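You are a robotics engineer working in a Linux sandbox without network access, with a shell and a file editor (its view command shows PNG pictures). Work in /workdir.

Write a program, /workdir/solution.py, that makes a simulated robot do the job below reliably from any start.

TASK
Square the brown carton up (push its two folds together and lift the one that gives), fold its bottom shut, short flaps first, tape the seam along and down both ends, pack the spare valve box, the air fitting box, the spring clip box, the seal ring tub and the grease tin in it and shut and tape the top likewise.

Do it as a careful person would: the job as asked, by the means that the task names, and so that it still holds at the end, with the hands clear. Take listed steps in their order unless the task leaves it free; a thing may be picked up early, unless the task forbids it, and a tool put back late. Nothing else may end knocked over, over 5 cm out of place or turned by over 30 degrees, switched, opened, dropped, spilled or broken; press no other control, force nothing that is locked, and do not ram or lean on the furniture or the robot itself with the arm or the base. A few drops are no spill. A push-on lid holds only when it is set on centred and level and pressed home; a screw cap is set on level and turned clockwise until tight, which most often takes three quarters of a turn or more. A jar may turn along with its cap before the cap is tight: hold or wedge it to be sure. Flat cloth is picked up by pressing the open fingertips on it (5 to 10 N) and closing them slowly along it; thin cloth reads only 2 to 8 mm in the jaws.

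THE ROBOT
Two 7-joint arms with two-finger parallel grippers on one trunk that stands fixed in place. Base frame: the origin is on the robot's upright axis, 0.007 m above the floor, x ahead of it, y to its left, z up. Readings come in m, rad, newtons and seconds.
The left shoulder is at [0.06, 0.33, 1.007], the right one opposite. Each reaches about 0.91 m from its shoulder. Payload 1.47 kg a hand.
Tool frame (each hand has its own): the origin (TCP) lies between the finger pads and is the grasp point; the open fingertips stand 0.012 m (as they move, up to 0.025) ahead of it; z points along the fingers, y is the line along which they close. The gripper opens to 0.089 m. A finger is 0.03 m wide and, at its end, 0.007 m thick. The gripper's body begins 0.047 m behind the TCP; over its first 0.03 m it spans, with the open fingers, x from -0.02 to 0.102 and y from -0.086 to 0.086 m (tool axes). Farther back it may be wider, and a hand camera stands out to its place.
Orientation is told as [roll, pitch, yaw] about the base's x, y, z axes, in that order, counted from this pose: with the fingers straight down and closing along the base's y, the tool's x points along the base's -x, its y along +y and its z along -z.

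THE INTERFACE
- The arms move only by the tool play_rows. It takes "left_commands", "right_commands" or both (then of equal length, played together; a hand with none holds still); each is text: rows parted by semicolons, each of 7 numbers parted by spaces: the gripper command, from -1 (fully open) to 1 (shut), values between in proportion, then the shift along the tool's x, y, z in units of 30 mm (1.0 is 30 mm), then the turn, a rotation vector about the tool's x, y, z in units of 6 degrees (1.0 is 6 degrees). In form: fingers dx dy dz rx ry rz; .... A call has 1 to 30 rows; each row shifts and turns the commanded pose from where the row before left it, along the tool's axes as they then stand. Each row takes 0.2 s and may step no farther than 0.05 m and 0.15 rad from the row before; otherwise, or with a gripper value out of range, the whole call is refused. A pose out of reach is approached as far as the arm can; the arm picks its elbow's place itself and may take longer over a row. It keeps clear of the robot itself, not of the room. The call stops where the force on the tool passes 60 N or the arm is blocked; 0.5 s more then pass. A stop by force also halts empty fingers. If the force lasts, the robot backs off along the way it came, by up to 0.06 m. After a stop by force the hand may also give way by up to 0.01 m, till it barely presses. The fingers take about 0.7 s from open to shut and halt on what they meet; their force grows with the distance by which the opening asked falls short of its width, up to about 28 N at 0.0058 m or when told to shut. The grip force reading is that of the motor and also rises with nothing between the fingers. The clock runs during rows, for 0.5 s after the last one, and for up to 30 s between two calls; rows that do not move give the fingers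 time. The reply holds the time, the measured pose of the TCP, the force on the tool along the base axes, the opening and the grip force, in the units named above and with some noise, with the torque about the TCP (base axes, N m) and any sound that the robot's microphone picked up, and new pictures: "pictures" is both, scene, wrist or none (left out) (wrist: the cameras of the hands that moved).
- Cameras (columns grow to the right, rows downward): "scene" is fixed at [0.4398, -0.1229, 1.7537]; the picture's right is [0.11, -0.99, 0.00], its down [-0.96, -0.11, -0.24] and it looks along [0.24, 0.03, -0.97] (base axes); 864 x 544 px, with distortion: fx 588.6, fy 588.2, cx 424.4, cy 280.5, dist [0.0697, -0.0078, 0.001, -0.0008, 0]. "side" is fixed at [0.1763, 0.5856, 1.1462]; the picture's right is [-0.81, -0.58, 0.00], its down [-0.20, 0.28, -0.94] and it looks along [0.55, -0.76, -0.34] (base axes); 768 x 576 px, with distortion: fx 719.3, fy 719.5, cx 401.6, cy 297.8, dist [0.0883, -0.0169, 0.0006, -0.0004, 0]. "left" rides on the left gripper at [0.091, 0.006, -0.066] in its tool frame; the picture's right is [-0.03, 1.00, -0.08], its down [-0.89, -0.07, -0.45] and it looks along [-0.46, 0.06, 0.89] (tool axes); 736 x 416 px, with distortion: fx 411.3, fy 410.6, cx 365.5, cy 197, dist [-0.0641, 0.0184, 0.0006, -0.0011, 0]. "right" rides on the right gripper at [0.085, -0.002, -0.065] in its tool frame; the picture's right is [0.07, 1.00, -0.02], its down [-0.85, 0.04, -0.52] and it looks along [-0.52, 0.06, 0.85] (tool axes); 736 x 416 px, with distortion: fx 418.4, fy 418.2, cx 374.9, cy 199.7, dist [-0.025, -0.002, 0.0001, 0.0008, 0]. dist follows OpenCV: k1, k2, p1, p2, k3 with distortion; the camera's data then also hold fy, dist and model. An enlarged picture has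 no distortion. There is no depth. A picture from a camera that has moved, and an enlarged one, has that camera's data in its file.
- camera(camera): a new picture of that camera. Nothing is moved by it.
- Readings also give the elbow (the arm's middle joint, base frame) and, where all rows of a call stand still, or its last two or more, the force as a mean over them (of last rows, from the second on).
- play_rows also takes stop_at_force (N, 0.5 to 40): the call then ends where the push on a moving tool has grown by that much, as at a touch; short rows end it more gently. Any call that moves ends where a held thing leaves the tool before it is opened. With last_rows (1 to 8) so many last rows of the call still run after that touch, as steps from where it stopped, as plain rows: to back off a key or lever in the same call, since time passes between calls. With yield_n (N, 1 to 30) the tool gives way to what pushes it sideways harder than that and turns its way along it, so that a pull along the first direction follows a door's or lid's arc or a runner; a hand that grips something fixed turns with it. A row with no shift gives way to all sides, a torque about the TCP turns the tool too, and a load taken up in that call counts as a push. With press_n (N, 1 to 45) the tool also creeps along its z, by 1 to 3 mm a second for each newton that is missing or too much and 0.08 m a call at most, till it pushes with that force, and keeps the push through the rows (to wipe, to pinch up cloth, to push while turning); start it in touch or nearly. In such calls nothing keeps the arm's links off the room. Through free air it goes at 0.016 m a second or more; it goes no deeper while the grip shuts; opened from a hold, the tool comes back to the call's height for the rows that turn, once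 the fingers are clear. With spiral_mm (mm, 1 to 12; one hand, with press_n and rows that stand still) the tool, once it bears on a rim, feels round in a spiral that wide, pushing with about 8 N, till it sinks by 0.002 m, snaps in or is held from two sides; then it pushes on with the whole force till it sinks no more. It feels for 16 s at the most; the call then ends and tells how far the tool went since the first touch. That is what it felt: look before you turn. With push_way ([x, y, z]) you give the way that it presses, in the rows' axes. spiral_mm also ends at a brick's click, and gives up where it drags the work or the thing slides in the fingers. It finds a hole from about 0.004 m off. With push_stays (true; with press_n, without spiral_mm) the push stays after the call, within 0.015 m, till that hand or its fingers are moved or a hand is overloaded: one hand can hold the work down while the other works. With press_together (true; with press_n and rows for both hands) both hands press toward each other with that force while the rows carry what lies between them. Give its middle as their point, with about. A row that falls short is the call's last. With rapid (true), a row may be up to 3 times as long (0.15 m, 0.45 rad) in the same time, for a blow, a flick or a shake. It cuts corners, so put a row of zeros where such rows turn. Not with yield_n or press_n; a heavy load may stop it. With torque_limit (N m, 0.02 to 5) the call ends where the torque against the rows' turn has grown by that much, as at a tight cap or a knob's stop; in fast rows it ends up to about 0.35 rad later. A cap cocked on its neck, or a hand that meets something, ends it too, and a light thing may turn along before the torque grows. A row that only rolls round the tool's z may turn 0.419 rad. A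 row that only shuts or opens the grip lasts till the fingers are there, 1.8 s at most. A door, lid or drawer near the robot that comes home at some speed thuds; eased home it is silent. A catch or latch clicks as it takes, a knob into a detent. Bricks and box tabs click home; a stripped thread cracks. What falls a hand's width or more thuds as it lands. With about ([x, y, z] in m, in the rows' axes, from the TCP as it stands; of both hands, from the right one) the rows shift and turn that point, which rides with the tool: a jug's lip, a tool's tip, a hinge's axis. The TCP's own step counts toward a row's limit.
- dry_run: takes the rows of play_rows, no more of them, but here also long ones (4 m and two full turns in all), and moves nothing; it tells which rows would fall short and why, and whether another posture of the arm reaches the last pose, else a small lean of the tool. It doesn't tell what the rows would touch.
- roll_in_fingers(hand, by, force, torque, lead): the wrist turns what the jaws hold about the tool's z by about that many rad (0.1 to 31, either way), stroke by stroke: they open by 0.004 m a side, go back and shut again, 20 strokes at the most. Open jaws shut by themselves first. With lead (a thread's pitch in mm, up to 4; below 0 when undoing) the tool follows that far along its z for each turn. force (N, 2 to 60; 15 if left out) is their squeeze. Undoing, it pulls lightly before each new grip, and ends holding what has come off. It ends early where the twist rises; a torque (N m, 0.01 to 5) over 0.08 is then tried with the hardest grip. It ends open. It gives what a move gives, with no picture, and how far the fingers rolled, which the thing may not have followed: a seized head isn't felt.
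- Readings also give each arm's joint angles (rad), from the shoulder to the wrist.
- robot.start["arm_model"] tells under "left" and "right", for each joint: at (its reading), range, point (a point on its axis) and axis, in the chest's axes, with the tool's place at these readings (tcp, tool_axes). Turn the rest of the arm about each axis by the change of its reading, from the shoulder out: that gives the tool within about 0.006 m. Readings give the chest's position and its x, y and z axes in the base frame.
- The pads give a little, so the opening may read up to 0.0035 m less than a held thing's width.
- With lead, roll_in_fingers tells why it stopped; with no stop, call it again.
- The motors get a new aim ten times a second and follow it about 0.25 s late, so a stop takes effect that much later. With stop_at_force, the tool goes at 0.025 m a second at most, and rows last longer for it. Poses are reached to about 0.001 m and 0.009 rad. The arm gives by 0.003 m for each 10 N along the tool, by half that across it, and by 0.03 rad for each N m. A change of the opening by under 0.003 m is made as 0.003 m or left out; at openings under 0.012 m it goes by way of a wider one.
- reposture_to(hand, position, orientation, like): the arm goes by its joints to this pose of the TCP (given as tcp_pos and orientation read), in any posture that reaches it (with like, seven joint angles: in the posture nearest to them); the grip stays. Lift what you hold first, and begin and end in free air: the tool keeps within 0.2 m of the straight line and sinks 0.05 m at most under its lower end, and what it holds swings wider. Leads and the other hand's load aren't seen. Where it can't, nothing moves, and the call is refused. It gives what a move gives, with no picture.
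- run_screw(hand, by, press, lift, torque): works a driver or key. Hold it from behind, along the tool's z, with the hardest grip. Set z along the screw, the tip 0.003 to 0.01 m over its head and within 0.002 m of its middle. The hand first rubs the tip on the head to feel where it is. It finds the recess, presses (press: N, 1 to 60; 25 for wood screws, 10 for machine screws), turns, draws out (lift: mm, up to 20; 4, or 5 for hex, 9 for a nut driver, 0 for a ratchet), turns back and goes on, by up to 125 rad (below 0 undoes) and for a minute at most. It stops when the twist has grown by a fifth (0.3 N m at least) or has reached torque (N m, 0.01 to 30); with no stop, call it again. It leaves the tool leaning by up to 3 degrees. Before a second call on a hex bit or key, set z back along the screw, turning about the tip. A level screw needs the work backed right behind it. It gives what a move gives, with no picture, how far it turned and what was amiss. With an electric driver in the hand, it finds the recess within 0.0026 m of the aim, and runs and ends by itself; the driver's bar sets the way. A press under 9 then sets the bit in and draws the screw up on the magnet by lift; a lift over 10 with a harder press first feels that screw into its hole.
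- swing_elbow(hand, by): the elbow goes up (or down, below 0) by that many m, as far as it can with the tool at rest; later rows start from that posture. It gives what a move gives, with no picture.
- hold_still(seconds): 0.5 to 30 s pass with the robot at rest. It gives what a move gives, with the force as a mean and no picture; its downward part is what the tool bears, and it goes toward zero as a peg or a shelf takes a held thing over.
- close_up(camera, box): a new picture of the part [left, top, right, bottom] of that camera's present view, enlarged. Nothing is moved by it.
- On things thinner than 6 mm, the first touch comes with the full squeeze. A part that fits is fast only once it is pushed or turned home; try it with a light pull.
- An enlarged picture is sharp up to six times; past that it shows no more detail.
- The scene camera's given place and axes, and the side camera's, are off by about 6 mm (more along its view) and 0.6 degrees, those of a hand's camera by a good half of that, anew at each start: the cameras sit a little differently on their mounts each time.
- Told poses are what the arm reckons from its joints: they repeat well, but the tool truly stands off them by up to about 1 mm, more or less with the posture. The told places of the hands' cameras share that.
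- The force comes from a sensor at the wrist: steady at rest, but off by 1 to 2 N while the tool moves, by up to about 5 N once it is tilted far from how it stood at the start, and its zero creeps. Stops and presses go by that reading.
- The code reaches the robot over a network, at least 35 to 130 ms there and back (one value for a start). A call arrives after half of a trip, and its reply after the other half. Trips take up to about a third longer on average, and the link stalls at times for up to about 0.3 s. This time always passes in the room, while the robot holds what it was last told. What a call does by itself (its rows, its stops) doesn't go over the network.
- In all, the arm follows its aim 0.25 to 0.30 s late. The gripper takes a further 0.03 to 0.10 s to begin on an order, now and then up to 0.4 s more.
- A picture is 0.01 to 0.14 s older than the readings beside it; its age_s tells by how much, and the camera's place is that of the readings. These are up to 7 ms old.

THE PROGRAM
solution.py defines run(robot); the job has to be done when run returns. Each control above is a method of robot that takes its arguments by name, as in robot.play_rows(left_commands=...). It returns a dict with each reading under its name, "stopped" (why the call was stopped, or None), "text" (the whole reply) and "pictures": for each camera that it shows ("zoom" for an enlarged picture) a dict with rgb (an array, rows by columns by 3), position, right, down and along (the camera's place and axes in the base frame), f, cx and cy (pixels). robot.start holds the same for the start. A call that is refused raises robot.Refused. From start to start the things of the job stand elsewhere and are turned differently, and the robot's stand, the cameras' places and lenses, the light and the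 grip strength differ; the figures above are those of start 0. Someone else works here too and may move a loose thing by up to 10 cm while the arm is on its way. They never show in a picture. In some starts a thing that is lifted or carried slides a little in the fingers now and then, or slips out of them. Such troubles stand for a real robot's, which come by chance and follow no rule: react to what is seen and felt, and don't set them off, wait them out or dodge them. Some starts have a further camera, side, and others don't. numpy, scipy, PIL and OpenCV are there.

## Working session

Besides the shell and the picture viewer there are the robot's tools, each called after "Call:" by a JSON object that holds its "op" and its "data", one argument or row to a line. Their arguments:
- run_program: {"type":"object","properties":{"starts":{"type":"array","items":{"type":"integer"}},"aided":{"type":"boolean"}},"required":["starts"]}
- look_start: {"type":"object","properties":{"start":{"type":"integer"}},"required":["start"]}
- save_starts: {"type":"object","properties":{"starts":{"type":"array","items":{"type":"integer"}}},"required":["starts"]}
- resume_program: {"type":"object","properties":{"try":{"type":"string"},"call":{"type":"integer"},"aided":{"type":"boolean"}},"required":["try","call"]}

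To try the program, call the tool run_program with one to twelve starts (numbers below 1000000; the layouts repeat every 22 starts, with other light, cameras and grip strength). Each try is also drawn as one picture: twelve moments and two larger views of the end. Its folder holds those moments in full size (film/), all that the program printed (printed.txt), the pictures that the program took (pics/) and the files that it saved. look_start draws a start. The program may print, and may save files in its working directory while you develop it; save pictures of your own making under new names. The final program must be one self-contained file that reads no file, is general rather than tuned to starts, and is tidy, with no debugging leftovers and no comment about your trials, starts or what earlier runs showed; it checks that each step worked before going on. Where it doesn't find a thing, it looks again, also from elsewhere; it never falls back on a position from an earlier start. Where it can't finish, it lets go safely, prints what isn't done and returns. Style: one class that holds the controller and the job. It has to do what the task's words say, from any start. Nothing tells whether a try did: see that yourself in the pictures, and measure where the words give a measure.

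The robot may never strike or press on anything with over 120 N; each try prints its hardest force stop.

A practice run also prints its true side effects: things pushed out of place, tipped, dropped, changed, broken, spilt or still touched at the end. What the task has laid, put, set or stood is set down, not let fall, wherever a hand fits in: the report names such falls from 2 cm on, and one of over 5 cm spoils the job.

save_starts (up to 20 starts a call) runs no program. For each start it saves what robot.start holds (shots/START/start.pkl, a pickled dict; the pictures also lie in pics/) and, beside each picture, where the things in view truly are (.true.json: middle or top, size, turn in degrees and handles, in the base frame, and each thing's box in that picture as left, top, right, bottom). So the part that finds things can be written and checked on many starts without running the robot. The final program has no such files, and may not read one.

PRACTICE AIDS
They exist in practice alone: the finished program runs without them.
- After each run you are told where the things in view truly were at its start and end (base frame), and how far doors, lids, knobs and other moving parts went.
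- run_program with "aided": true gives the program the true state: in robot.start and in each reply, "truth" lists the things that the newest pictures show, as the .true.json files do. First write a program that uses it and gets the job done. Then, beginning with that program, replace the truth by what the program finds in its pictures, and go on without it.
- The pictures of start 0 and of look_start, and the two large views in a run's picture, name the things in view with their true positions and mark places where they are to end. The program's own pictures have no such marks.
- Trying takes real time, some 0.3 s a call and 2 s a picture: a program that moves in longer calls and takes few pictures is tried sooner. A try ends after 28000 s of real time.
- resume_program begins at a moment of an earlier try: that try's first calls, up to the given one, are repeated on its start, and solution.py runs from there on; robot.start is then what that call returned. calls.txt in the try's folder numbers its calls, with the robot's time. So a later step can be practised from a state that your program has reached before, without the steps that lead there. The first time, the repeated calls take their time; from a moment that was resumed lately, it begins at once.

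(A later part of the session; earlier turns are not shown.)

```bash
cd /workdir && cat src/b_ctl.py
```

```text
class CartonPacker:
    """The controller and the job. A step that cannot be done raises RuntimeError."""

    def __init__(self, robot):
        self.robot = robot
        self.now = robot.start
        self.arms = {hand: self.read_arm(hand) for hand in HANDS}
        self.aim = {hand: self.pose(hand) for hand in HANDS}
        self.opening = {hand: self.now[hand + "_opening"] for hand in HANDS}
        self.holding = {hand: False for hand in HANDS}
        self.sounds = []
        self.whites = {}  # the table's colour in each camera
        self.mounts = {hand: np.zeros(6) for hand in HANDS}  # the shift and turn by which each camera is off
        self.table = 0.76  # its height: a guess for the first look, then felt
        self.edges = []  # its front and left edge, each as an inward normal and a distance
        self.spot = np.array([0.63, -0.15, self.table])  # where on it the carton is worked on
        self.foot, self.heading, self.middle = None, ACROSS, ON_SIDE  # how the carton rests
        self.items = {}  # those that are on the table
        self.packed = []
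        self.gun = None  # the tape gun's pose on the table
        self.gun_home = None
        self.gun_in_hand = grip_on_gun()
        self.gun_as_gripped = None  # the slip that the camera tells while there is none

    # ------------------------------------------------------------------------------------------------ kinematics

    def read_arm(self, hand):
        start = self.robot.start
        model = start["arm_model"][hand]
        axes, origin = np.array(start["chest axes"]), np.array(start["chest position"])
        return dict(at=np.array(model["at"]), range=np.array(model["range"]).T,
                    points=np.array(model["point"]) @ axes + origin,
                    axes=np.array([unit(axis) for axis in np.array(model["axis"]) @ axes]),
                    tcp=np.array(model["tcp"]) @ axes + origin,
                    rotation=Rotation.from_matrix((np.array(model["tool_axes"]) @ axes).T).as_matrix())

    def forward(self, hand, joints):
        """The tool's pose at these joint angles, and the Jacobian."""
        arm = self.arms[hand]
        turns = Rotation.from_rotvec(arm["axes"] * (joints - arm["at"])[:, None]).as_matrix()
        rotation, shift = np.eye(3), np.zeros(3)
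        points, axes = np.empty((7, 3)), np.empty((7, 3))
        for i in range(7):
            points[i], axes[i] = rotation @ arm["points"][i] + shift, rotation @ arm["axes"][i]
            rotation = rotation @ turns[i]
            shift = points[i] - rotation @ arm["points"][i]
        tcp = rotation @ arm["tcp"] + shift
        return (tcp, rotation @ arm["rotation"]), np.vstack([np.cross(axes, tcp - points).T, 0.3 * axes.T])

    def inverse(self, hand, pose, like=None):
        """Joint angles for a pose, near a posture; by default the one with the elbow up."""
        if like is None:
            side = 1 if hand == "left" else -1
            bearing = self.bearing(hand, pose[0])
            roll = wrap(heading_of(pose[1][:, 0]) - bearing)
            like = [-side * np.radians(bearing), 0.4, 0, 1.5, 0, 1.0, side * np.radians(roll)]
        joints = np.array(like, float)
        low, high = self.arms[hand]["range"]
        for _ in range(200):
            (tcp, rotation), jacobian = self.forward(hand, joints)
            error = np.append(pose[0] - tcp, 0.3 * Rotation.from_matrix(pose[1] @ rotation.T).as_rotvec())
            size = np.linalg.norm(error)
            if size < 3e-4:
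                return joints
            step = jacobian.T @ np.linalg.solve(jacobian @ jacobian.T + (1e-5 + 0.02 * size) * np.eye(6), error)
            joints = np.clip(joints + step * min(1, 0.4 / np.abs(step).max()), low + 0.02, high - 0.02)
        raise RuntimeError(f"the {hand} arm does not reach {np.round(pose[0], 3)}")

    def bearing(self, hand, point):
        return heading_of(point - self.arms[hand]["points"][0])

    def within_reach(self, hand, pose):
        """Whether the wrist is near enough to the shoulder in this pose."""
        along = pose[1][:, 2]
        wrist = pose[0] - 0.247 * along - self.arms[hand]["points"][0]
        return np.linalg.norm(wrist - 0.076 * unit(wrist - along * (wrist @ along))) < 0.632

    # ---------------------------------------------------------------------------------------------------- motion

    def call(self, control, **arguments):
        reply = getattr(self.robot, control)(**arguments)
        if "left_tcp_pos" in reply:
            self.now = reply
        for line in reply["text"].splitlines():
            if line.startswith("heard:"):
                self.sounds += [sound.strip() for sound in line[6:].split(",")]
        return reply

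    def pose(self, hand):
        rotation = Rotation.from_euler("xyz", self.now[hand + "_orientation"]).as_matrix() @ DOWN
        return np.array(self.now[hand + "_tcp_pos"]), rotation

    def force(self, hand):
        return np.array(self.now[hand + "_wrist_force"])

    def has_hold(self, hand):
        return self.now[hand + "_opening"] > 0.004 and self.now[hand + "_finger_force"] > 1.5

    def move(self, speed=0.2, spin=40, **ways):
        """Takes the hands named (left=, right=) through a pose or a list of poses, in step.

        With stop_at_force, it returns whether a touch ended the move. It also ends where a held thing is lost.
        """
        options = {key: ways.pop(key) for key in list(ways) if key not in HANDS}
        ways = {hand: [way] if isinstance(way, tuple) else way for hand, way in ways.items()}
        steps, last = [], {hand: self.aim[hand] for hand in ways}
        for poses in zip(*ways.values()):
            goal = dict(zip(ways, poses))
            shifts = {hand: goal[hand][0] - last[hand][0] for hand in ways}
            turns = {hand: Rotation.from_matrix(last[hand][1].T @ goal[hand][1]).as_rotvec() for hand in ways}
            seconds = max(max(np.linalg.norm(shifts[hand]) / speed, np.degrees(np.linalg.norm(turns[hand])) / spin)
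                          for hand in ways)
            for part in np.linspace(0, 1, int(seconds / 0.2) + 2)[1:]:
                steps.append({hand: (last[hand][0] + part * shifts[hand],
                                     last[hand][1] @ Rotation.from_rotvec(part * turns[hand]).as_matrix())
                              for hand in ways})
            last = goal
        for first in range(0, len(steps), 30):
            chunk = steps[first:first + 30]
            commands = {hand + "_commands": ";".join(self.row(hand, step[hand]) for step in chunk) for hand in ways}
            reply = self.call("play_rows", **commands, **options)
            short = "out of reach" in reply["text"]
            if not (reply["stopped"] or short):
                continue
            self.aim = {hand: self.pose(hand) for hand in HANDS}
            if short:
                raise RuntimeError("a pose was out of reach")
            if "left the tool" not in reply["stopped"]:
                if "stop_at_force" in options:
                    return True
                raise RuntimeError("a move was stopped: " + reply["stopped"])
            if any(self.holding[hand] and not self.has_hold(hand) for hand in ways):
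                return False
            done = np.argmin([sum(np.linalg.norm(step[hand][0] - self.aim[hand][0])
                                  + 0.1 * np.linalg.norm(step[hand][1] - self.aim[hand][1]) for hand in ways)
                              for step in chunk])
            rest = {hand: [step[hand] for step in steps[first + done:]] for hand in ways}
            return self.move(speed, spin, **rest, **options)
        return False

    def row(self, hand, pose):
        """The row that takes a hand on from its aim to a pose, which becomes its aim."""
        position, rotation = self.aim[hand]
        self.aim[hand] = pose
        numbers = [np.clip(1 - 2 * self.opening[hand] / OPEN, -1, 1), *(rotation.T @ (pose[0] - position) / 0.03),
                   *(Rotation.from_matrix(rotation.T @ pose[1]).as_rotvec(degrees=True) / 6)]
        return " ".join(f"{number:.5f}" for number in numbers)

    def move_pairs(self, pairs, **options):
        return self.move(left=[pair[0] for pair in pairs], right=[pair[1] for pair in pairs], **options)

    def shift(self, hand, *steps, **options):
        """Moves a hand by one vector after another."""
        return self.move(**{hand: [shifted(self.aim[hand], by) for by in np.cumsum(steps, axis=0)]}, **options)

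    def fingers(self, hand, opening):
        self.opening[hand] = opening
        self.move(**{hand: self.aim[hand]})

    def travel(self, hand, pose, like=None):
        """Takes an arm through free air to a pose, in a chosen posture."""
        if all(np.allclose(new, old, atol=0.01) for new, old in zip(pose, self.aim[hand])):
            return
        goal = self.inverse(hand, pose, like)
        for parts in (1, 3, 8):
            start = np.array(self.now[hand + "_joint angles"])
            try:
                for part in range(1, parts + 1):
                    joints = start + (goal - start) * part / parts
                    self.reposture(hand, pose if part == parts else self.forward(hand, joints)[0], joints)
                return
            except self.robot.Refused:
                continue
        raise RuntimeError(f"the {hand} arm found no way to {np.round(pose[0], 3)}")

    def reposture(self, hand, pose, joints):
        for _ in range(3):
            reply = self.call("reposture_to", hand=hand, position=pose[0].tolist(), like=joints.tolist(),
                              orientation=Rotation.from_matrix(pose[1] @ DOWN).as_euler("xyz").tolist())
            self.aim[hand] = self.pose(hand)
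            if not reply["stopped"]:
                return
            if "left the tool" not in reply["stopped"]:
                break
        raise RuntimeError("a move was stopped: " + reply["stopped"])

    def rest(self, hand):
        self.travel(hand, resting(hand))

    def drag(self, hand, top, to_edge, way):
        """Slides a thing by a vector: hooked behind its edge or, where that is too far off, by pressing on its top."""
        aside = abs(sin(self.bearing(hand, top) - heading_of(way)))
        hook = top - (to_edge + 0.009 + 0.016 * aside) * unit(way) - 0.007 * Z
        for point, pitch in itertools.product((hook, top), (20, 35, 45, 52, 58)):
            pose = touching(point, Z, tool(self.bearing(hand, point), pitch))
            if self.within_reach(hand, pose):
                break
        self.travel(hand, shifted(pose, 0.09 * Z))
        self.opening[hand] = 0.02
        self.move(**{hand: shifted(pose, 0.02 * Z)}, speed=0.1)
        if self.move(**{hand: pose if point is hook else shifted(pose, -0.01 * Z)}, stop_at_force=3):
            self.shift(hand, -0.021 * Z, speed=0.04)
        self.shift(hand, way + 0.009 * unit(way), speed=0.07)
        self.shift(hand, 0.1 * Z)
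```

```bash
cd /workdir && cat src/c_see.py
```

```text
    # --------------------------------------------------------------------------------- finding things in pictures

    def find_edges(self, pictures):
        """Finds the table's front and left edge: straight lines at its height, across which all pictures show a step."""
        def steps(heading, distances, stretch):
            points = distances[:, None, None] * level(heading) + stretch[:, None] * level(heading + 90) + self.table * Z
            total, count = 0, 1
            for picture in pictures:
                pixels = [project(picture, points + by * level(heading)) for by in (0.004, -0.004)]
                inner, outer = (np.log(sample(picture, side) + 0.02) for side in pixels)
                plain = (in_view(picture, pixels[1]) & (np.ptp([inner, outer], axis=3).max(axis=0) < 0.3))[..., None]
                total, count = total + plain * np.clip(inner - outer, -0.3, 0.3), count + plain
            return np.percentile(np.linalg.norm(cv2.blur(total / count, (7, 3)), axis=2), 35, axis=1)

        twists, distances = np.arange(-12, 12.1, 1), np.arange(0.42, 0.6, 0.002)
        scores = np.array([steps(twist, distances, np.arange(-0.06, 0.3, 0.004) - 0.5 * sin(twist)) for twist in twists])
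        row, column = np.unravel_index(scores.argmax(), scores.shape)
        twist, front = twists[row], distances[column]
        self.dbg0 = scores
        distances = level(twist - 90) @ [0.6, 0.22, 0] - np.arange(0, 0.4, 0.002)
        scores = steps(twist - 90, distances, front + np.arange(0.02, 0.36, 0.004))
        self.dbg = scores
        self.edges = [(level(twist), front), (level(twist - 90), distances[np.argmax(scores > 0.4 * scores.max())] - 0.004)]

    def find_item(self, picture, name):
        """An item as a picture shows it on the table, or None."""
        kind, found = ITEMS[name], []
        length, width, height = kind["size"]
        for outline in patches(picture, *kind["colour"]) if kind["colour"] else self.white_lids(picture, height):
            (x, y), sides, heading = spread_of(picture, outline, self.table + height / 2)
            if not (0.7 * length < sides[0] < 2.2 * length and self.inside_table(np.array([x, y, 0])) > -0.01):
                continue
            for size in [kind["size"]] + [(length, height, width)] * (not kind["round"]):
                def item(x, y, heading, scale):
                    return dict(foot=np.array([x, y, self.table]), heading=heading, round=kind["round"],
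                                size=np.multiply(size, (scale, scale, 1 if kind["round"] else scale)))

                def shape(*numbers):
                    corners = corners_of(item(*numbers))
                    return corners if kind["colour"] else corners[len(corners) // 2:]

                guesses = [(x, y, heading + twist, 1) for twist in ([0] if kind["round"] else (0, 45, 90, 135))]
                numbers, share = fit_shape([(picture, outline)], shape, guesses, (0.03, 0.03, 60, 0.04))
                if share > 0.7 and abs(numbers[3] - 1) < 0.18:
                    found.append(dict(item(*numbers), share=share - 0.2 * (size[1] < size[2])))
        return max(found, key=lambda item: item["share"], default=None)

    def white_lids(self, picture, height):
        """The outlines of the discs at a height that are colourless, and most clearly brighter than what is round them."""
        grid = np.mgrid[0.44:1:0.002, -0.5:0.55:0.002, 0:1].reshape(3, 280, -1).transpose(1, 2, 0) + (self.table + height) * Z
        pixels = project(picture, grid)
        colours = sample(picture, pixels)
        brightness = np.log(colours.min(axis=2) + 0.02)
        white = (np.ptp(colours, axis=2) < 0.2 * colours.max(axis=2)) & in_view(picture, pixels)
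        allowed = (cv2.blur(white * 1.0, (17, 17)) > 0.9) & (cv2.blur(brightness, (17, 17)) > -0.4) & (self.inside_table(grid) > 0)
        radii = np.arange(0.023, 0.028, 0.001)

        def around(offset):
            return cv2.warpAffine(brightness, np.column_stack([np.eye(2), -offset[1::-1] / 0.002]), brightness.shape[::-1])

        scores = allowed * np.array([np.mean([np.clip(around((radius - 0.002) * way) - around((radius + 0.002) * way), -0.1, 0.1)
                                              for way in RING[::2]], axis=0) for radius in radii])
        size, row, column = np.unravel_index(scores.argmax(), scores.shape)
        self.dbg = scores.max()
        return [sharpened(picture, project(picture, grid[row, column] + radii[size] * RING), np.min)] * int(scores.max() > 0.075)

    def fit_carton(self, pictures, shape, guesses, spread):
        """Fits a shape of the carton to what is brown in the pictures; it is sought about the largest patch too."""
        sights = [(picture, patches(picture, *BROWN)) for picture in pictures]
        if not sights[0][1]:
            return None
        numbers, share = fit_shape([(picture, np.vstack(outlines)[::2]) for picture, outlines in sights if outlines],
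                                   shape, guesses(sights[0][1][0].mean(axis=0)), spread)
        self.dbg = share, shape(*numbers)
        if share < 0.5:
            return None
        self.foot, self.heading = np.array([*numbers[:2], self.table]), numbers[2]
        return numbers[3]

    def find_sleeve(self, *pictures):
        """Finds the carton while it lies on a long wall; returns the angle by which it is open, or None."""
        def shape(x, y, heading, angle):
            rise = 2 * HALF_WIDTH * np.array([-cos(angle), 0, sin(angle)]) + BOARD * Z
            foot = np.array([(along * (HALF_LENGTH + BOARD * sin(angle) - 0.001), across * ON_FLAPS, BOARD)
                             for along in (1, -1) for across in (1, -1)])
            return [x, y, self.table] + np.vstack([foot, foot + rise]) @ turn(Z, heading).T

        def guesses(pixel):
            return [(*(on_level(pictures[0], pixel, self.table + 2 * HALF_WIDTH * sin(angle))[0]
                       + HALF_WIDTH * cos(angle) * level(heading))[:2], heading, angle)
                    for heading in (65, 90, 115) for angle in (2, 35, 85)]

        return self.fit_carton(pictures, shape, guesses, (0.05, 0.05, 30, 30))

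    def find_carton(self, picture, shut):
        """Finds the carton while it stands; returns by how much it is out of square, or None."""
        height = self.middle + (HALF_HEIGHT + BOARD / 2 if shut else ON_FLAPS - 0.001)

        def shape(x, y, heading, shear, splay):
            foot = np.array([along * (HALF_LENGTH + BOARD) * X + across * (HALF_WIDTH + BOARD) * level(90 + shear)
                             for along in (1, -1) for across in (1, -1)])
            return [x, y, self.table] + np.vstack([foot, foot * (1 + splay) + height * Z]) @ turn(Z, heading).T

        def guesses(pixel):
            x, y, _ = on_level(picture, pixel, self.table + height)[0]
            return [(*self.foot[:2], self.heading, 0, 0)] + [(x, y, self.heading + twist, 0, 0) for twist in (-40, 0, 40)]

        return self.fit_carton([picture], shape, guesses, (0.05, 0.05, 30, 0.5 if shut else 10, 0.02))

    def find_gun(self, picture):
        """The pose of the tape gun on the table, by its red hub and its red handle, or None."""
        middle, hubs, handles = self.table + GUN_HALF_WIDTH, [], []

        def hub(x, y):
            return [x, y, middle + GUN_HUB[2]] + HUB_RADIUS * RING

        def handle(x, y, heading):
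            return corners_of(dict(foot=[x, y, middle - HANDLE_SIZE[2] / 2], heading=heading, size=HANDLE_SIZE, round=False))

        for outline in patches(picture, *RED):
            place, (length, width), heading = spread_of(picture, outline, middle + 0.02)
            if 0.04 < length < 0.16 and width < 0.6 * length:
                handles.append(fit_shape([(picture, outline)], handle, [(*place, heading)], (0.05, 0.05, 30)))
            elif 0.06 < length < 0.09:
                hubs.append(fit_shape([(picture, outline)], hub, [place], (0.05, 0.05)))
        self.dbg = hubs, handles
        for (centre, share), ((x, y, heading), _) in itertools.product(hubs, handles):
            for axes in (turn(Z, heading + twist) @ turn(X, flip) for twist in (0, 180) for flip in (0, 180)):
                origin = np.append(centre - (axes @ GUN_HUB)[:2], middle)
                if share > 0.4 and np.all(np.abs(([x, y, middle] - origin) @ axes - GUN_HANDLE) < (0.08, 0.015, 1)):
                    return origin, axes
        return None

    def find_gun_in_hand(self, picture):
        """How far the gun seems to have slid and sagged in the fingers, by its hub, or None."""
        position, rotation = self.pose("right")

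        def hub(*slip):
            place, axes = grip_on_gun(*slip)
            return position + (GUN_HUB + HUB_RADIUS * RING - place) @ axes @ rotation.T

        fits = [fit_shape([(picture, outline)], hub, [(0, 0, 0, 4)], (0.005, 0.002, 0.0003, 5))
                for outline in patches(picture, *RED)[:2]]
        slip, share = max(fits, key=lambda fit: fit[1], default=(None, 0))
        return slip if share > 0.2 else None

    def shows_tape(self, picture, places):
        """Whether a picture shows a band unlike the card to both sides at all these places, each along and down."""
        top, fine = self.middle + HALF_HEIGHT + BOARD / 2, np.arange(-0.004, 0.005, 0.001)
        contrasts = []
        for along, down in places:
            points = np.array([[self.at(along, across + by, top - down) for by in fine] for across in (-0.036, -0.012, 0.012, 0.036)])
            bands = np.log(sample(picture, project(picture, points)).mean(axis=1) + 0.02)
            contrasts.append(np.linalg.norm([-0.5, 0.5, 0.5, -0.5] @ bands))
        self.dbg = contrasts
        return min(contrasts) > 0.05

    # --------------------------------------------------------------------------------------------------- looking

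    def picture(self, camera, open_hand=True):
        """A picture with its camera's place corrected, and with a copy that is balanced to show the table white."""
        if camera in HANDS and open_hand and self.opening[camera] < OPEN:
            self.fingers(camera, OPEN)
        picture = self.call("camera", camera=camera)["pictures"][camera]
        if camera not in self.whites:
            pixels = project(picture, np.array([(x, y, self.table) for x in np.arange(0.55, 0.85, 0.01)
                                                for y in np.arange(-0.65, 0.3, 0.01)]))
            columns, rows = pixels[in_view(picture, pixels)].astype(int).T
            colours = picture["rgb"][rows, columns]
            paleness = colours.min(axis=1)
            self.whites[camera] = np.median(colours[paleness >= 0.85 * np.percentile(paleness, 85)], axis=0)
        balanced = cv2.GaussianBlur((picture["rgb"] / self.whites[camera]).astype(np.float32), (0, 0), 0.8)
        return remounted(dict(picture, balanced=balanced), self.mounts.get(camera, np.zeros(6)))

    def pictures_from(self, hand, *poses):
        """Pictures from one pose after another, for as long as they are asked for; the scene camera's comes last."""
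        for pose in poses:
            self.travel(hand, pose)
            yield self.picture(hand)
        self.rest(hand)
        yield self.picture("scene")

    def calibrate(self, hand):
        """Finds how far a hand's camera is off its given place, by views from several sides, which it returns."""
        point = np.array([0.64, 0.12 if hand == "left" else -0.42, self.table])
        views = ((45, 25, 0.5), (60, 0, 0.42), (0, -20, 0.36), (0, 0, 0.3), (0, 28, 0.34), (-60, 0, 0.42), (-45, 25, 0.5))
        poses = [viewing(point, *view) for view in views] + [resting(hand)]
        pictures = list(itertools.islice(self.pictures_from(hand, *poses), len(poses)))
        self.mounts[hand] = mount_error(pictures)
        return [remounted(picture, self.mounts[hand]) for picture in pictures]

    def look_for_items(self):
        """Finds the items that are not yet packed."""
        missing = [name for name in ITEMS if name not in self.packed]
        views = ((0.78, 0.1, 0, 18), (0.58, 0.12, 0, 0), (0.7, 0.02, -50, 10), (0.68, 0.25, 50, 0))
        poses = [viewing(np.array([x, y, self.table]), heading, slant, 0.5) for x, y, heading, slant in views]
        for picture in self.pictures_from("left", resting("left"), *poses):
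            found = {name: item for name in missing if (item := self.find_item(picture, name))}
            self.items.update(found)
            missing = [name for name in missing if name not in found]
            if not missing:
                return
        raise RuntimeError("not found: " + ", ".join(missing))

    def look_closely(self, hand, name, pose):
        """Measures an item from just short of a pose; returns whether it is still where it was."""
        self.travel(hand, shifted(pose, 0.03 * Z - 0.075 * pose[1][:, 2]))
        item = self.find_item(self.picture(hand), name)
        if item and np.linalg.norm(item["foot"] - self.items[name]["foot"]) < 0.015:
            self.items[name] = item
            return True
        self.rest(hand)
        self.look_for_items()
        return False

    def overlook_carton(self):
        """Pictures of the work spot from above, the first from straight above."""
        yield from self.pictures_from("right", (self.spot + [-0.05, -0.04, 0.52], tool(0, 33)),
                                      viewing(self.spot + 0.1 * Z, 50, 20, 0.5), resting("right"))
        raise RuntimeError("the carton was not found as it should be")

    def look_at_sleeve(self):
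        """Finds the lying carton and returns how far it is open, which shows best from the left."""
        self.rest("left")
        for picture in self.overlook_carton():
            angle = self.find_sleeve(picture, self.picture("left"))
            if angle is not None:
                return angle

    def look_at_carton(self, shut):
        self.rest("left")
        for picture in self.overlook_carton():
            if self.find_carton(picture, shut) is not None:
                return picture

    def look_at_seam(self):
        """Finds the shut carton past the left hand, which holds it."""
        top = self.at(-0.02, 0, self.middle + HALF_HEIGHT)
        pictures = self.pictures_from("right", viewing(top, 55, 28, 0.4), viewing(top, 35, 32, 0.44))
        if all(self.find_carton(picture, shut=True) is None for picture in pictures):
            raise RuntimeError("the carton was not found shut")

    def look_for_gun(self):
        views = ((0.8, -0.58, 0, 20), (0.68, -0.65, -40, 5), (0.75, -0.3, 35, 22))
        poses = [viewing(np.array([x, y, self.table]), heading, slant, 0.5) for x, y, heading, slant in views]
        for picture in self.pictures_from("right", resting("right"), *poses):
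            self.gun = self.find_gun(picture)
            if self.gun:
                return
        raise RuntimeError("the tape gun was not found")

    def look_closely_at_gun(self):
        """Measures the gun from above its handle; returns whether it is still where it was."""
        self.travel("right", shifted(self.holding_gun(self.gun), 0.1 * Z))
        before, self.gun = self.gun, self.find_gun(self.picture("right"))
        return self.gun and np.linalg.norm(self.gun[0] - before[0]) < 0.025

    def tape_is_laid(self):
        """Whether tape is seen all along the seam and down both ends."""
        if not self.shows_tape(self.look_at_carton(shut=True), [(along, 0) for along in np.linspace(-0.11, 0.11, 12)]):
            return False
        for hand, end, across, heading in (("left", 1, 0.11, -65), ("right", -1, -0.15, 62)):
            self.travel(hand, placed(self.at(0.265 * end + 0.015, across, self.middle + 0.25), tool(heading, 68), LENS))
            picture = self.picture(hand)
            self.rest(hand)
            if not self.shows_tape(picture, [(end * (HALF_LENGTH + BOARD), down) for down in (0.016, 0.032, 0.052)]):
                return False
        return True
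```

```bash
cd /workdir && sed -n 1,350p src/d_job.py
```

```text
    # ------------------------------------------------------------------------------------------ clearing the table

    def get_bearings(self):
        """Finds the table and what is on it, and picks the spot to work on."""
        for hand in HANDS:
            self.rest(hand)
        self.calibrate("right")
        pictures = self.calibrate("left")
        self.find_edges(pictures)
        self.look_at_sleeve()
        self.rest("right")
        self.look_for_items()
        self.feel_table()
        self.find_edges(pictures)
        self.look_for_items()
        self.look_for_gun()
        self.gun_home = self.gun
        normal, distance = self.edges[0]
        x = max(0.615, (distance + 0.07 * normal[1]) / normal[0] + 0.133)
        y = min(-0.05, 0.33 - np.sqrt(max(0.7 ** 2 - (x - 0.06) ** 2, 0)))
        self.spot = np.array([x, y, self.table])

    def feel_table(self):
        """Finds the table's height by touching it where it is bare."""
        things = [*self.items.values(), self.flat_carton()]
        free = max((point for point in self.table_points(0.05) if self.within_reach("left", (point, tool(0, 8)))),
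                   key=lambda point: min(distance_to(thing, point)[0] for thing in things))
        self.travel("left", touching(free + 0.12 * Z, Z, tool(self.bearing("left", free), 15)))
        self.opening["left"] = 0
        self.shift("left", -0.09 * Z, speed=0.08)
        if not self.shift("left", -0.07 * Z, stop_at_force=3):
            raise RuntimeError("the table was not felt")
        position, rotation = self.pose("left")
        self.table = (position + rotation @ [-0.0135, 0, TIP[2] - 0.002])[2] - 0.0025
        self.shift("left", 0.1 * Z)

    def table_points(self, margin):
        """A grid over the left part of the table."""
        points = np.array([(x, y, self.table) for x in np.arange(0.46, 0.9, 0.015) for y in np.arange(-0.1, 0.5, 0.015)])
        return points[self.inside_table(points) > margin]

    def inside_table(self, points):
        return np.min([points @ normal - distance for normal, distance in self.edges], axis=0)

    def flat_carton(self):
        return dict(foot=self.at(-HALF_WIDTH, 0, 0), heading=self.heading, size=(0.42, 0.275, 0.013), round=False)

    def standing_carton(self):
        return dict(foot=self.spot, heading=ASKEW, size=(0.26, 0.19, 0.2), round=False)

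    def others(self, name):
        return [item for other, item in self.items.items() if other != name]

    def grip_pose(self, item, heading, pitch, lead=0):
        point = item["foot"] + lead * level(heading) + (item["size"][2] - 0.008) * Z
        return placed(point, tool(heading, pitch), np.array([0, 0, 0.012]))

    def room_for_hand(self, pose, item, obstacles):
        points = hand_points(pose, item["size"][1] + 0.016)
        return min([distance_to(thing, points).min() for thing in obstacles], default=1)

    def plan_grip(self, item, obstacles, pitches, lead=0, least_room=0.002):
        """The heading and pitch from which the left hand takes an item best, or None."""
        bearing = self.bearing("left", item["foot"])
        headings = bearing + np.arange(-90, 91, 15) if item["round"] else item["heading"] + np.array([0, 180])
        choices = []
        for heading, pitch in itertools.product(headings, pitches):
            pose = self.grip_pose(item, heading, pitch, lead)
            aside = abs(wrap(heading - bearing))
            if aside < 125 and self.within_reach("left", pose) and self.within_reach("left", shifted(pose, 0.1 * Z)):
                room = self.room_for_hand(pose, item, obstacles)
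                if room > least_room:
                    choices.append((min(room, 0.015) - 3e-5 * (aside + abs(pitch)), heading, pitch))
        return max(choices)[1:] if choices else None

    def out_of_the_way(self, item, margin=0):
        """Whether an item is clear of the room that the carton and the hands at its ends take up."""
        x, y, _ = (outline_of(item) - self.spot).T
        return np.all(y > np.interp(x, [0.08, 0.2], [0.18, 0.14]) + margin)

    def ready_to_pack(self, name, items):
        """Whether an item is out of the carton's way and can be gripped as its slot asks."""
        item, kind = items[name], ITEMS[name]
        obstacles = [self.standing_carton()] + [items[other] for other in items if other != name]
        return self.out_of_the_way(item) and bool(self.plan_grip(item, obstacles, [kind["pitch"]], kind["lead"]))

    def plan_parking(self, name, pitch, obstacles, choosy):
        """A place out of the way for an item, or None; if choosy, one where it is ready to pack and hinders no other."""
        ready = [name] + [other for other in self.items if other != name and self.ready_to_pack(other, self.items)]
        points = self.table_points(0.035)
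        points = points[(points[:, 1] > self.spot[1] + 0.18) & (distance_to(self.items[name], points) > 0)
                        & (np.min([distance_to(thing, points) for thing in obstacles], axis=0) > 0.03)]
        ranges = np.linalg.norm((points - self.arms["left"]["points"][0])[:, :2], axis=1)
        cost = np.abs(ranges - 0.66 - 0.004 * ITEMS[name]["pitch"]) + 0.3 * np.abs(points[:, 1] - 0.28)
        for room, aside in itertools.product((0.012, 0.004), (0, 30, -30, 60, -60, 90)):
            for point in points[np.argsort(cost)]:
                item = dict(self.items[name], foot=point, heading=self.bearing("left", point) + aside)
                outline, pose = outline_of(item), self.grip_pose(item, item["heading"], pitch)
                if not (self.within_reach("left", shifted(pose, 0.1 * Z + 0.008 * X))
                        and self.inside_table(outline).min() > 0.008 + room and self.out_of_the_way(item, 0.008)
                        and min(distance_to(thing, outline).min() for thing in obstacles) > 0.01 + room
                        and self.room_for_hand(pose, item, obstacles) > room):
                    continue
                grown = dict(item, size=np.add(item["size"], (room, room, 0)), foot=point + 0.008 * X)
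                if not choosy or all(self.ready_to_pack(other, {**self.items, name: grown}) for other in ready):
                    return item
        return None

    def plan_pull(self, item, obstacles):
        """The nearest place to which an item can be slid and where it can then be gripped, or None."""
        points, outline = self.table_points(0.07), outline_of(item)
        points = points[np.argsort(np.linalg.norm(points - item["foot"], axis=1))][4:]
        for gap, point in itertools.product((0.012, 0), points):
            path = np.vstack([outline + part * (point - item["foot"]) for part in np.linspace(0.1, 1, 10)])
            beyond = dict(item, foot=point + 0.025 * level(self.bearing("left", point)))
            if (all(distance_to(thing, path).min() > gap for thing in obstacles)
                    and self.plan_grip(dict(item, foot=point), obstacles, (10, 25), least_room=0.01)
                    and self.plan_grip(beyond, [], (10, 25))):
                return point
        return None

    def make_room(self):
        """Puts aside the items that are in the carton's way or too far off to be gripped."""
        def waiting():
            return [name for name, item in self.items.items()
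                    if not (self.out_of_the_way(item) and self.plan_grip(item, [], PITCHES))]

        for _ in range(20):
            if not waiting():
                self.look_for_items()
                if not waiting():
                    return
            self.rearrange(waiting(), self.flat_carton())
        raise RuntimeError("the items could not be put aside")

    def rearrange(self, names, carton):
        """Parks one of these items. If none can be gripped, it slides one clear, or else clears a lane for that."""
        names = sorted(names, key=lambda name: self.items[name]["foot"][0])
        if any(self.put_aside(name, [carton]) for name in names):
            return
        for name in names:
            point = self.plan_pull(self.items[name], self.others(name) + [carton])
            if point is not None:
                self.pull(name, point)
                return
        for name in names:
            foot, point = self.items[name]["foot"], self.plan_pull(self.items[name], [carton])
            if point is None:
                continue
            lane = dict(foot=(foot + point) / 2, heading=heading_of(point - foot), round=False,
                        size=(np.linalg.norm(point - foot) + 0.14, 0.14, 0.005))
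            gaps = {other: distance_to(lane, outline_of(self.items[other])).min() for other in self.items if other != name}
            if any(self.put_aside(other, [carton, lane]) for other in sorted(gaps, key=gaps.get)):
                return
        raise RuntimeError("these cannot be reached or put aside: " + ", ".join(names))

    def put_aside(self, name, avoid):
        """Moves an item to a parking place; returns whether there is a way to do that."""
        obstacles = self.others(name) + avoid
        for choosy, room, pitch in itertools.product((True, False), (0.01, 0.002), PITCHES):
            grip = self.plan_grip(self.items[name], obstacles, [pitch], least_room=room)
            parked = grip and self.plan_parking(name, pitch, obstacles, choosy)
            if parked:
                if self.pick(name, *grip):
                    self.park(name, parked, pitch)
                return True
        return False

    def pull(self, name, point):
        """Slides an item to a point, with the nearer hand."""
        foot = self.items[name]["foot"]
        hand = "left" if foot[1] > 0 else "right"
        if self.look_closely(hand, name, self.grip_pose(self.items[name], self.bearing(hand, foot), 45, -0.03)):
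            item = self.items[name]
            way = point - item["foot"]
            behind = np.arange(0, 0.07, 0.002)
            to_edge = behind[distance_to(item, item["foot"] - np.outer(behind, unit(way))) < 0.003].max()
            self.drag(hand, item["foot"] + item["size"][2] * Z, to_edge, way)
            self.rest(hand)
            self.look_for_items()

    def pick(self, name, heading, pitch, lead=0):
        """Lifts an item with the left hand. If that fails, it looks anew where the items are."""
        if not self.look_closely("left", name, self.grip_pose(self.items[name], heading, pitch)):
            return False
        item = self.items[name]
        if not item["round"]:
            heading += wrap(2 * (item["heading"] - heading)) / 2
        pose = self.grip_pose(item, heading, pitch, lead)
        self.opening["left"] = max(item["size"][1:]) + 0.016
        self.move(left=[shifted(pose, 0.055 * Z), shifted(pose, 0.032 * Z)], speed=0.12)
        if not self.move(left=pose, stop_at_force=5):
            self.grip(item)
        self.move(left=shifted(pose, 0.07 * Z), speed=0.12)
        return self.still_carrying()

    def grip(self, item):
        """Closes the left fingers on an item; on a box no harder than it takes, since its card would crush.

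        A box may lie on either of its long faces, so its larger width is tried first.
        """
        widths = [item["size"][1]] if item["round"] else sorted(item["size"][1:], reverse=True)
        for width, squeeze in itertools.product(widths, [0.01] if item["round"] else (0.0026, 0.0038, 0.005, 0.0062)):
            self.fingers("left", width - squeeze)
            if self.now["left_finger_force"] > 5.5:
                self.holding["left"] = True
                item["size"][1:] = self.now["left_opening"] + 0.001, item["size"][1:].sum() - width
                return
            self.fingers("left", width + 0.004)

    def still_carrying(self):
        """Whether the left hand has its item; if not, it looks anew where the items are."""
        if self.holding["left"] and self.has_hold("left"):
            return True
        self.holding["left"] = False
        self.look_for_items()
        return False

    def set_down(self, item, pose):
        """Lowers the held item from 0.03 m above a pose until it stands, and lets go."""
        self.move(left=shifted(pose, -0.008 * Z), stop_at_force=3)
        self.holding["left"] = False
        self.fingers("left", item["size"][1] + 0.007)

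    def park(self, name, parked, pitch):
        parked["size"] = self.items[name]["size"]
        pose = self.grip_pose(parked, parked["heading"], pitch)
        self.move(left=[self.halfway(shifted(pose, 0.07 * Z)), shifted(pose, 0.07 * Z), shifted(pose, 0.03 * Z)])
        if self.still_carrying():
            self.set_down(parked, pose)
            self.shift("left", 0.1 * Z)
            self.items[name] = parked

    def halfway(self, pose):
        """A pose halfway to another, by which the left hand turns the way that its wrist allows."""
        position, rotation = self.aim["left"]
        bearing = self.bearing("left", position)
        here, there = (wrap(heading_of(axes[:, 0]) - bearing) for axes in (rotation, pose[1]))
        return (position + pose[0]) / 2, turn(Z, (there - here) / 2) @ rotation

    # --------------------------------------------------------------------------------------------- squaring it up

    def at(self, along, across, height):
        """A point by the carton: along its length toward the left, across it away from the robot, over the table."""
        return self.foot + along * level(self.heading) + across * level(self.heading - 90) + height * Z

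    def square_up(self):
        for _ in range(9):
            angle = self.look_at_sleeve()
            if angle > 81:
                return
            if angle > 14:
                self.set_creases()
            else:
                self.open_sleeve()
        raise RuntimeError("the carton does not stay square")

    def at_folds(self, angle, force, across=0):
        """The poses in which the hands push on the sleeve's two folds with a force, while it is open by an angle."""
        edge, give, climb = np.array([-0.015, 0, 0.0215]), force / STIFFNESS, np.interp(angle, [55, 90], [0, 0.06])
        left = self.at(HALF_LENGTH + 0.002 - give - climb * cos(angle), across, 0.001 + climb * sin(angle))
        right = self.at(give - HALF_LENGTH - 0.003 - 2 * HALF_WIDTH * cos(angle), across,
                        2 * HALF_WIDTH * sin(angle) - 0.005 - angle / 15000)
        return (placed(left, tool(self.heading, -np.clip(angle - 60, 0, 35)), edge),
                placed(right, tool(self.heading - 180, -np.clip(angle - 45, 0, 20)), edge))

    def plan_clasp(self):
        """How far off their middle the hands reach the flat carton's folds and keep clear of the gun, or None."""
        origin, axes = self.gun
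        parts = [dict(foot=origin + axes @ [x, y, 0], heading=heading_of(axes[:, 0]), size=(*size, 0.04), round=size[0] == size[1])
                 for x, y, *size in ((*GUN_HUB[:2], 0.11, 0.11), (-0.15, 0.033, 0.3, 0.022), (-0.08, 0.025, 0.19, 0.075))]
        choices = []
        for across in (0, -0.04, 0.04, -0.07, 0.07, -0.1, 0.1):
            poses = self.at_folds(2, -16, across)
            if all(map(self.within_reach, HANDS, poses)):
                room = min(distance_to(part, hand_points(poses[1], opening)).min() for part in parts for opening in (0.02, 0.055))
                choices.append((min(room, 0.008) - 0.001 * abs(across), across))
        return max(choices)[1] if choices else None

    def open_sleeve(self):
        """Slides the flat carton to the spot; if it has the folds by their middle, it pushes them and lifts the right one."""
        across = self.plan_clasp()
        if across is None:
            self.drag("right", self.at(-HALF_WIDTH, 0, 0.01), HALF_LENGTH + HALF_WIDTH + 0.005, 0.07 * level(self.heading))
            return
        beside = self.at_folds(2, -16, across)
        for hand, pose in zip(HANDS[::-1], beside[::-1]):
            self.travel(hand, shifted(pose, 0.09 * Z - 0.02 * X))
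            self.opening[hand] = 0.055
        self.move_pairs([[shifted(pose, height * Z) for pose in beside] for height in (0.065, 0.02)], speed=0.1)
        if not self.move_pairs([[shifted(pose, 0.002 * Z) for pose in beside]], stop_at_force=4):
            self.move_pairs([self.at_folds(2, force, across) for force in (-8, 7)], speed=0.025)
            self.foot, self.heading = self.spot, ACROSS
            self.move_pairs([self.at_folds(2, 7, across)], speed=0.06, spin=10)
            if across:
                self.move_pairs([self.at_folds(2, -10, across)], speed=0.05)
            else:
                self.move_pairs([self.at_folds(2, 24)], speed=0.025)
                arc = [(5, 24), (10, 18), (20, 10), (30, 6), (45, 4), (60, 3), (75, 2), (90, 1), (100, 1)]
                self.move_pairs([self.at_folds(*step) for step in arc], speed=0.045)
                self.move_pairs([self.at_folds(angle, -4) for angle in (85, 70, 55, 40)] + [self.at_folds(25, -25)], speed=0.1)
        self.move(**{hand: shifted(self.aim[hand], 0.15 * Z + side * 0.03 * level(self.heading) - 0.02 * X)
                     for hand, side in zip(HANDS, (1, -1))})

    def set_creases(self):
        """Pins the half open carton by a flap and folds it well past square, so that it springs back to square."""
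        away, edge = level(self.heading - 90), np.array([-0.015, 0, 0.0215])
        pin = placed(self.at(-0.02, -0.121, 0), tool(self.heading - 180, 0, 55))
        self.travel("left", shifted(pin, 0.11 * Z - 0.09 * away), POSTURE_PIN)
        self.opening.update(left=0, right=0.055)
        self.move(left=[shifted(pin, 0.018 * Z - 0.03 * away), shifted(pin, 0.018 * Z)], speed=0.1)
        self.move(left=shifted(pin, -0.003 * Z), speed=0.03)

        def on_fold(angle, gap=0.003):
            point = self.at(-HALF_LENGTH - gap - 2 * HALF_WIDTH * cos(angle), 0, 2 * HALF_WIDTH * sin(angle) - 0.012)
            return placed(point, tool(self.heading - 180, -20), edge)

        def on_wall(angle, gap=BOARD):
            point = self.at(-HALF_LENGTH - 0.158 * cos(angle) - gap * sin(angle), 0,
                            BOARD + 0.158 * sin(angle) - gap * cos(angle))
            return placed(point, tool(self.heading - 180, -np.clip(110 - angle, 0, 20)), edge)

        self.travel("right", shifted(on_fold(16, 0.02), 0.15 * Z))
        self.move(right=on_fold(16, 0.02))
        self.move(right=[on_fold(angle) for angle in (20, 35, 50, 70, 85)]
                  + [on_wall(angle) for angle in (95, 105, 120, 135)], speed=0.07)
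        self.call("hold_still", seconds=14)
        self.move(right=[on_wall(angle, 0.008) for angle in (120, 100, 80, 65)], speed=0.08)
        self.shift("right", 0.12 * Z)
        self.shift("left", 0.022 * Z, -0.06 * away, 0.2 * Z + 0.15 * Y)

    # ------------------------------------------------------------------------------------------ turning it about

    def clasp(self, point, heading, pitch, inward, gap):
        """The poses of both hands with their fingertips a gap away from the carton's end walls."""
        return [touching(point + side * (HALF_LENGTH + BOARD + gap) * level(heading), side * level(heading),
                         tool(heading - 90, pitch) @ turn(X, -side * inward)) for side in (1, -1)]

    def tip_over(self, *rests):
        """Tips the carton away from the robot between both hands, a quarter turn for each rest that is given."""
        def hands(foot, heading, height, tipped, gap):
            offset = turn(level(heading), tipped) @ (0.03 * Z - 0.03 * level(heading - 90))
            return self.clasp(foot + height * Z + offset, heading, 75 - tipped, 65, gap)

        for hand, pose in zip(HANDS, hands(self.foot, self.heading, 0.21, 0, 0.06)):
            self.travel(hand, pose, POSTURE_TIP[hand])
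            self.opening[hand] = 0
        for middle in rests:
            here = (self.foot, self.heading)
```

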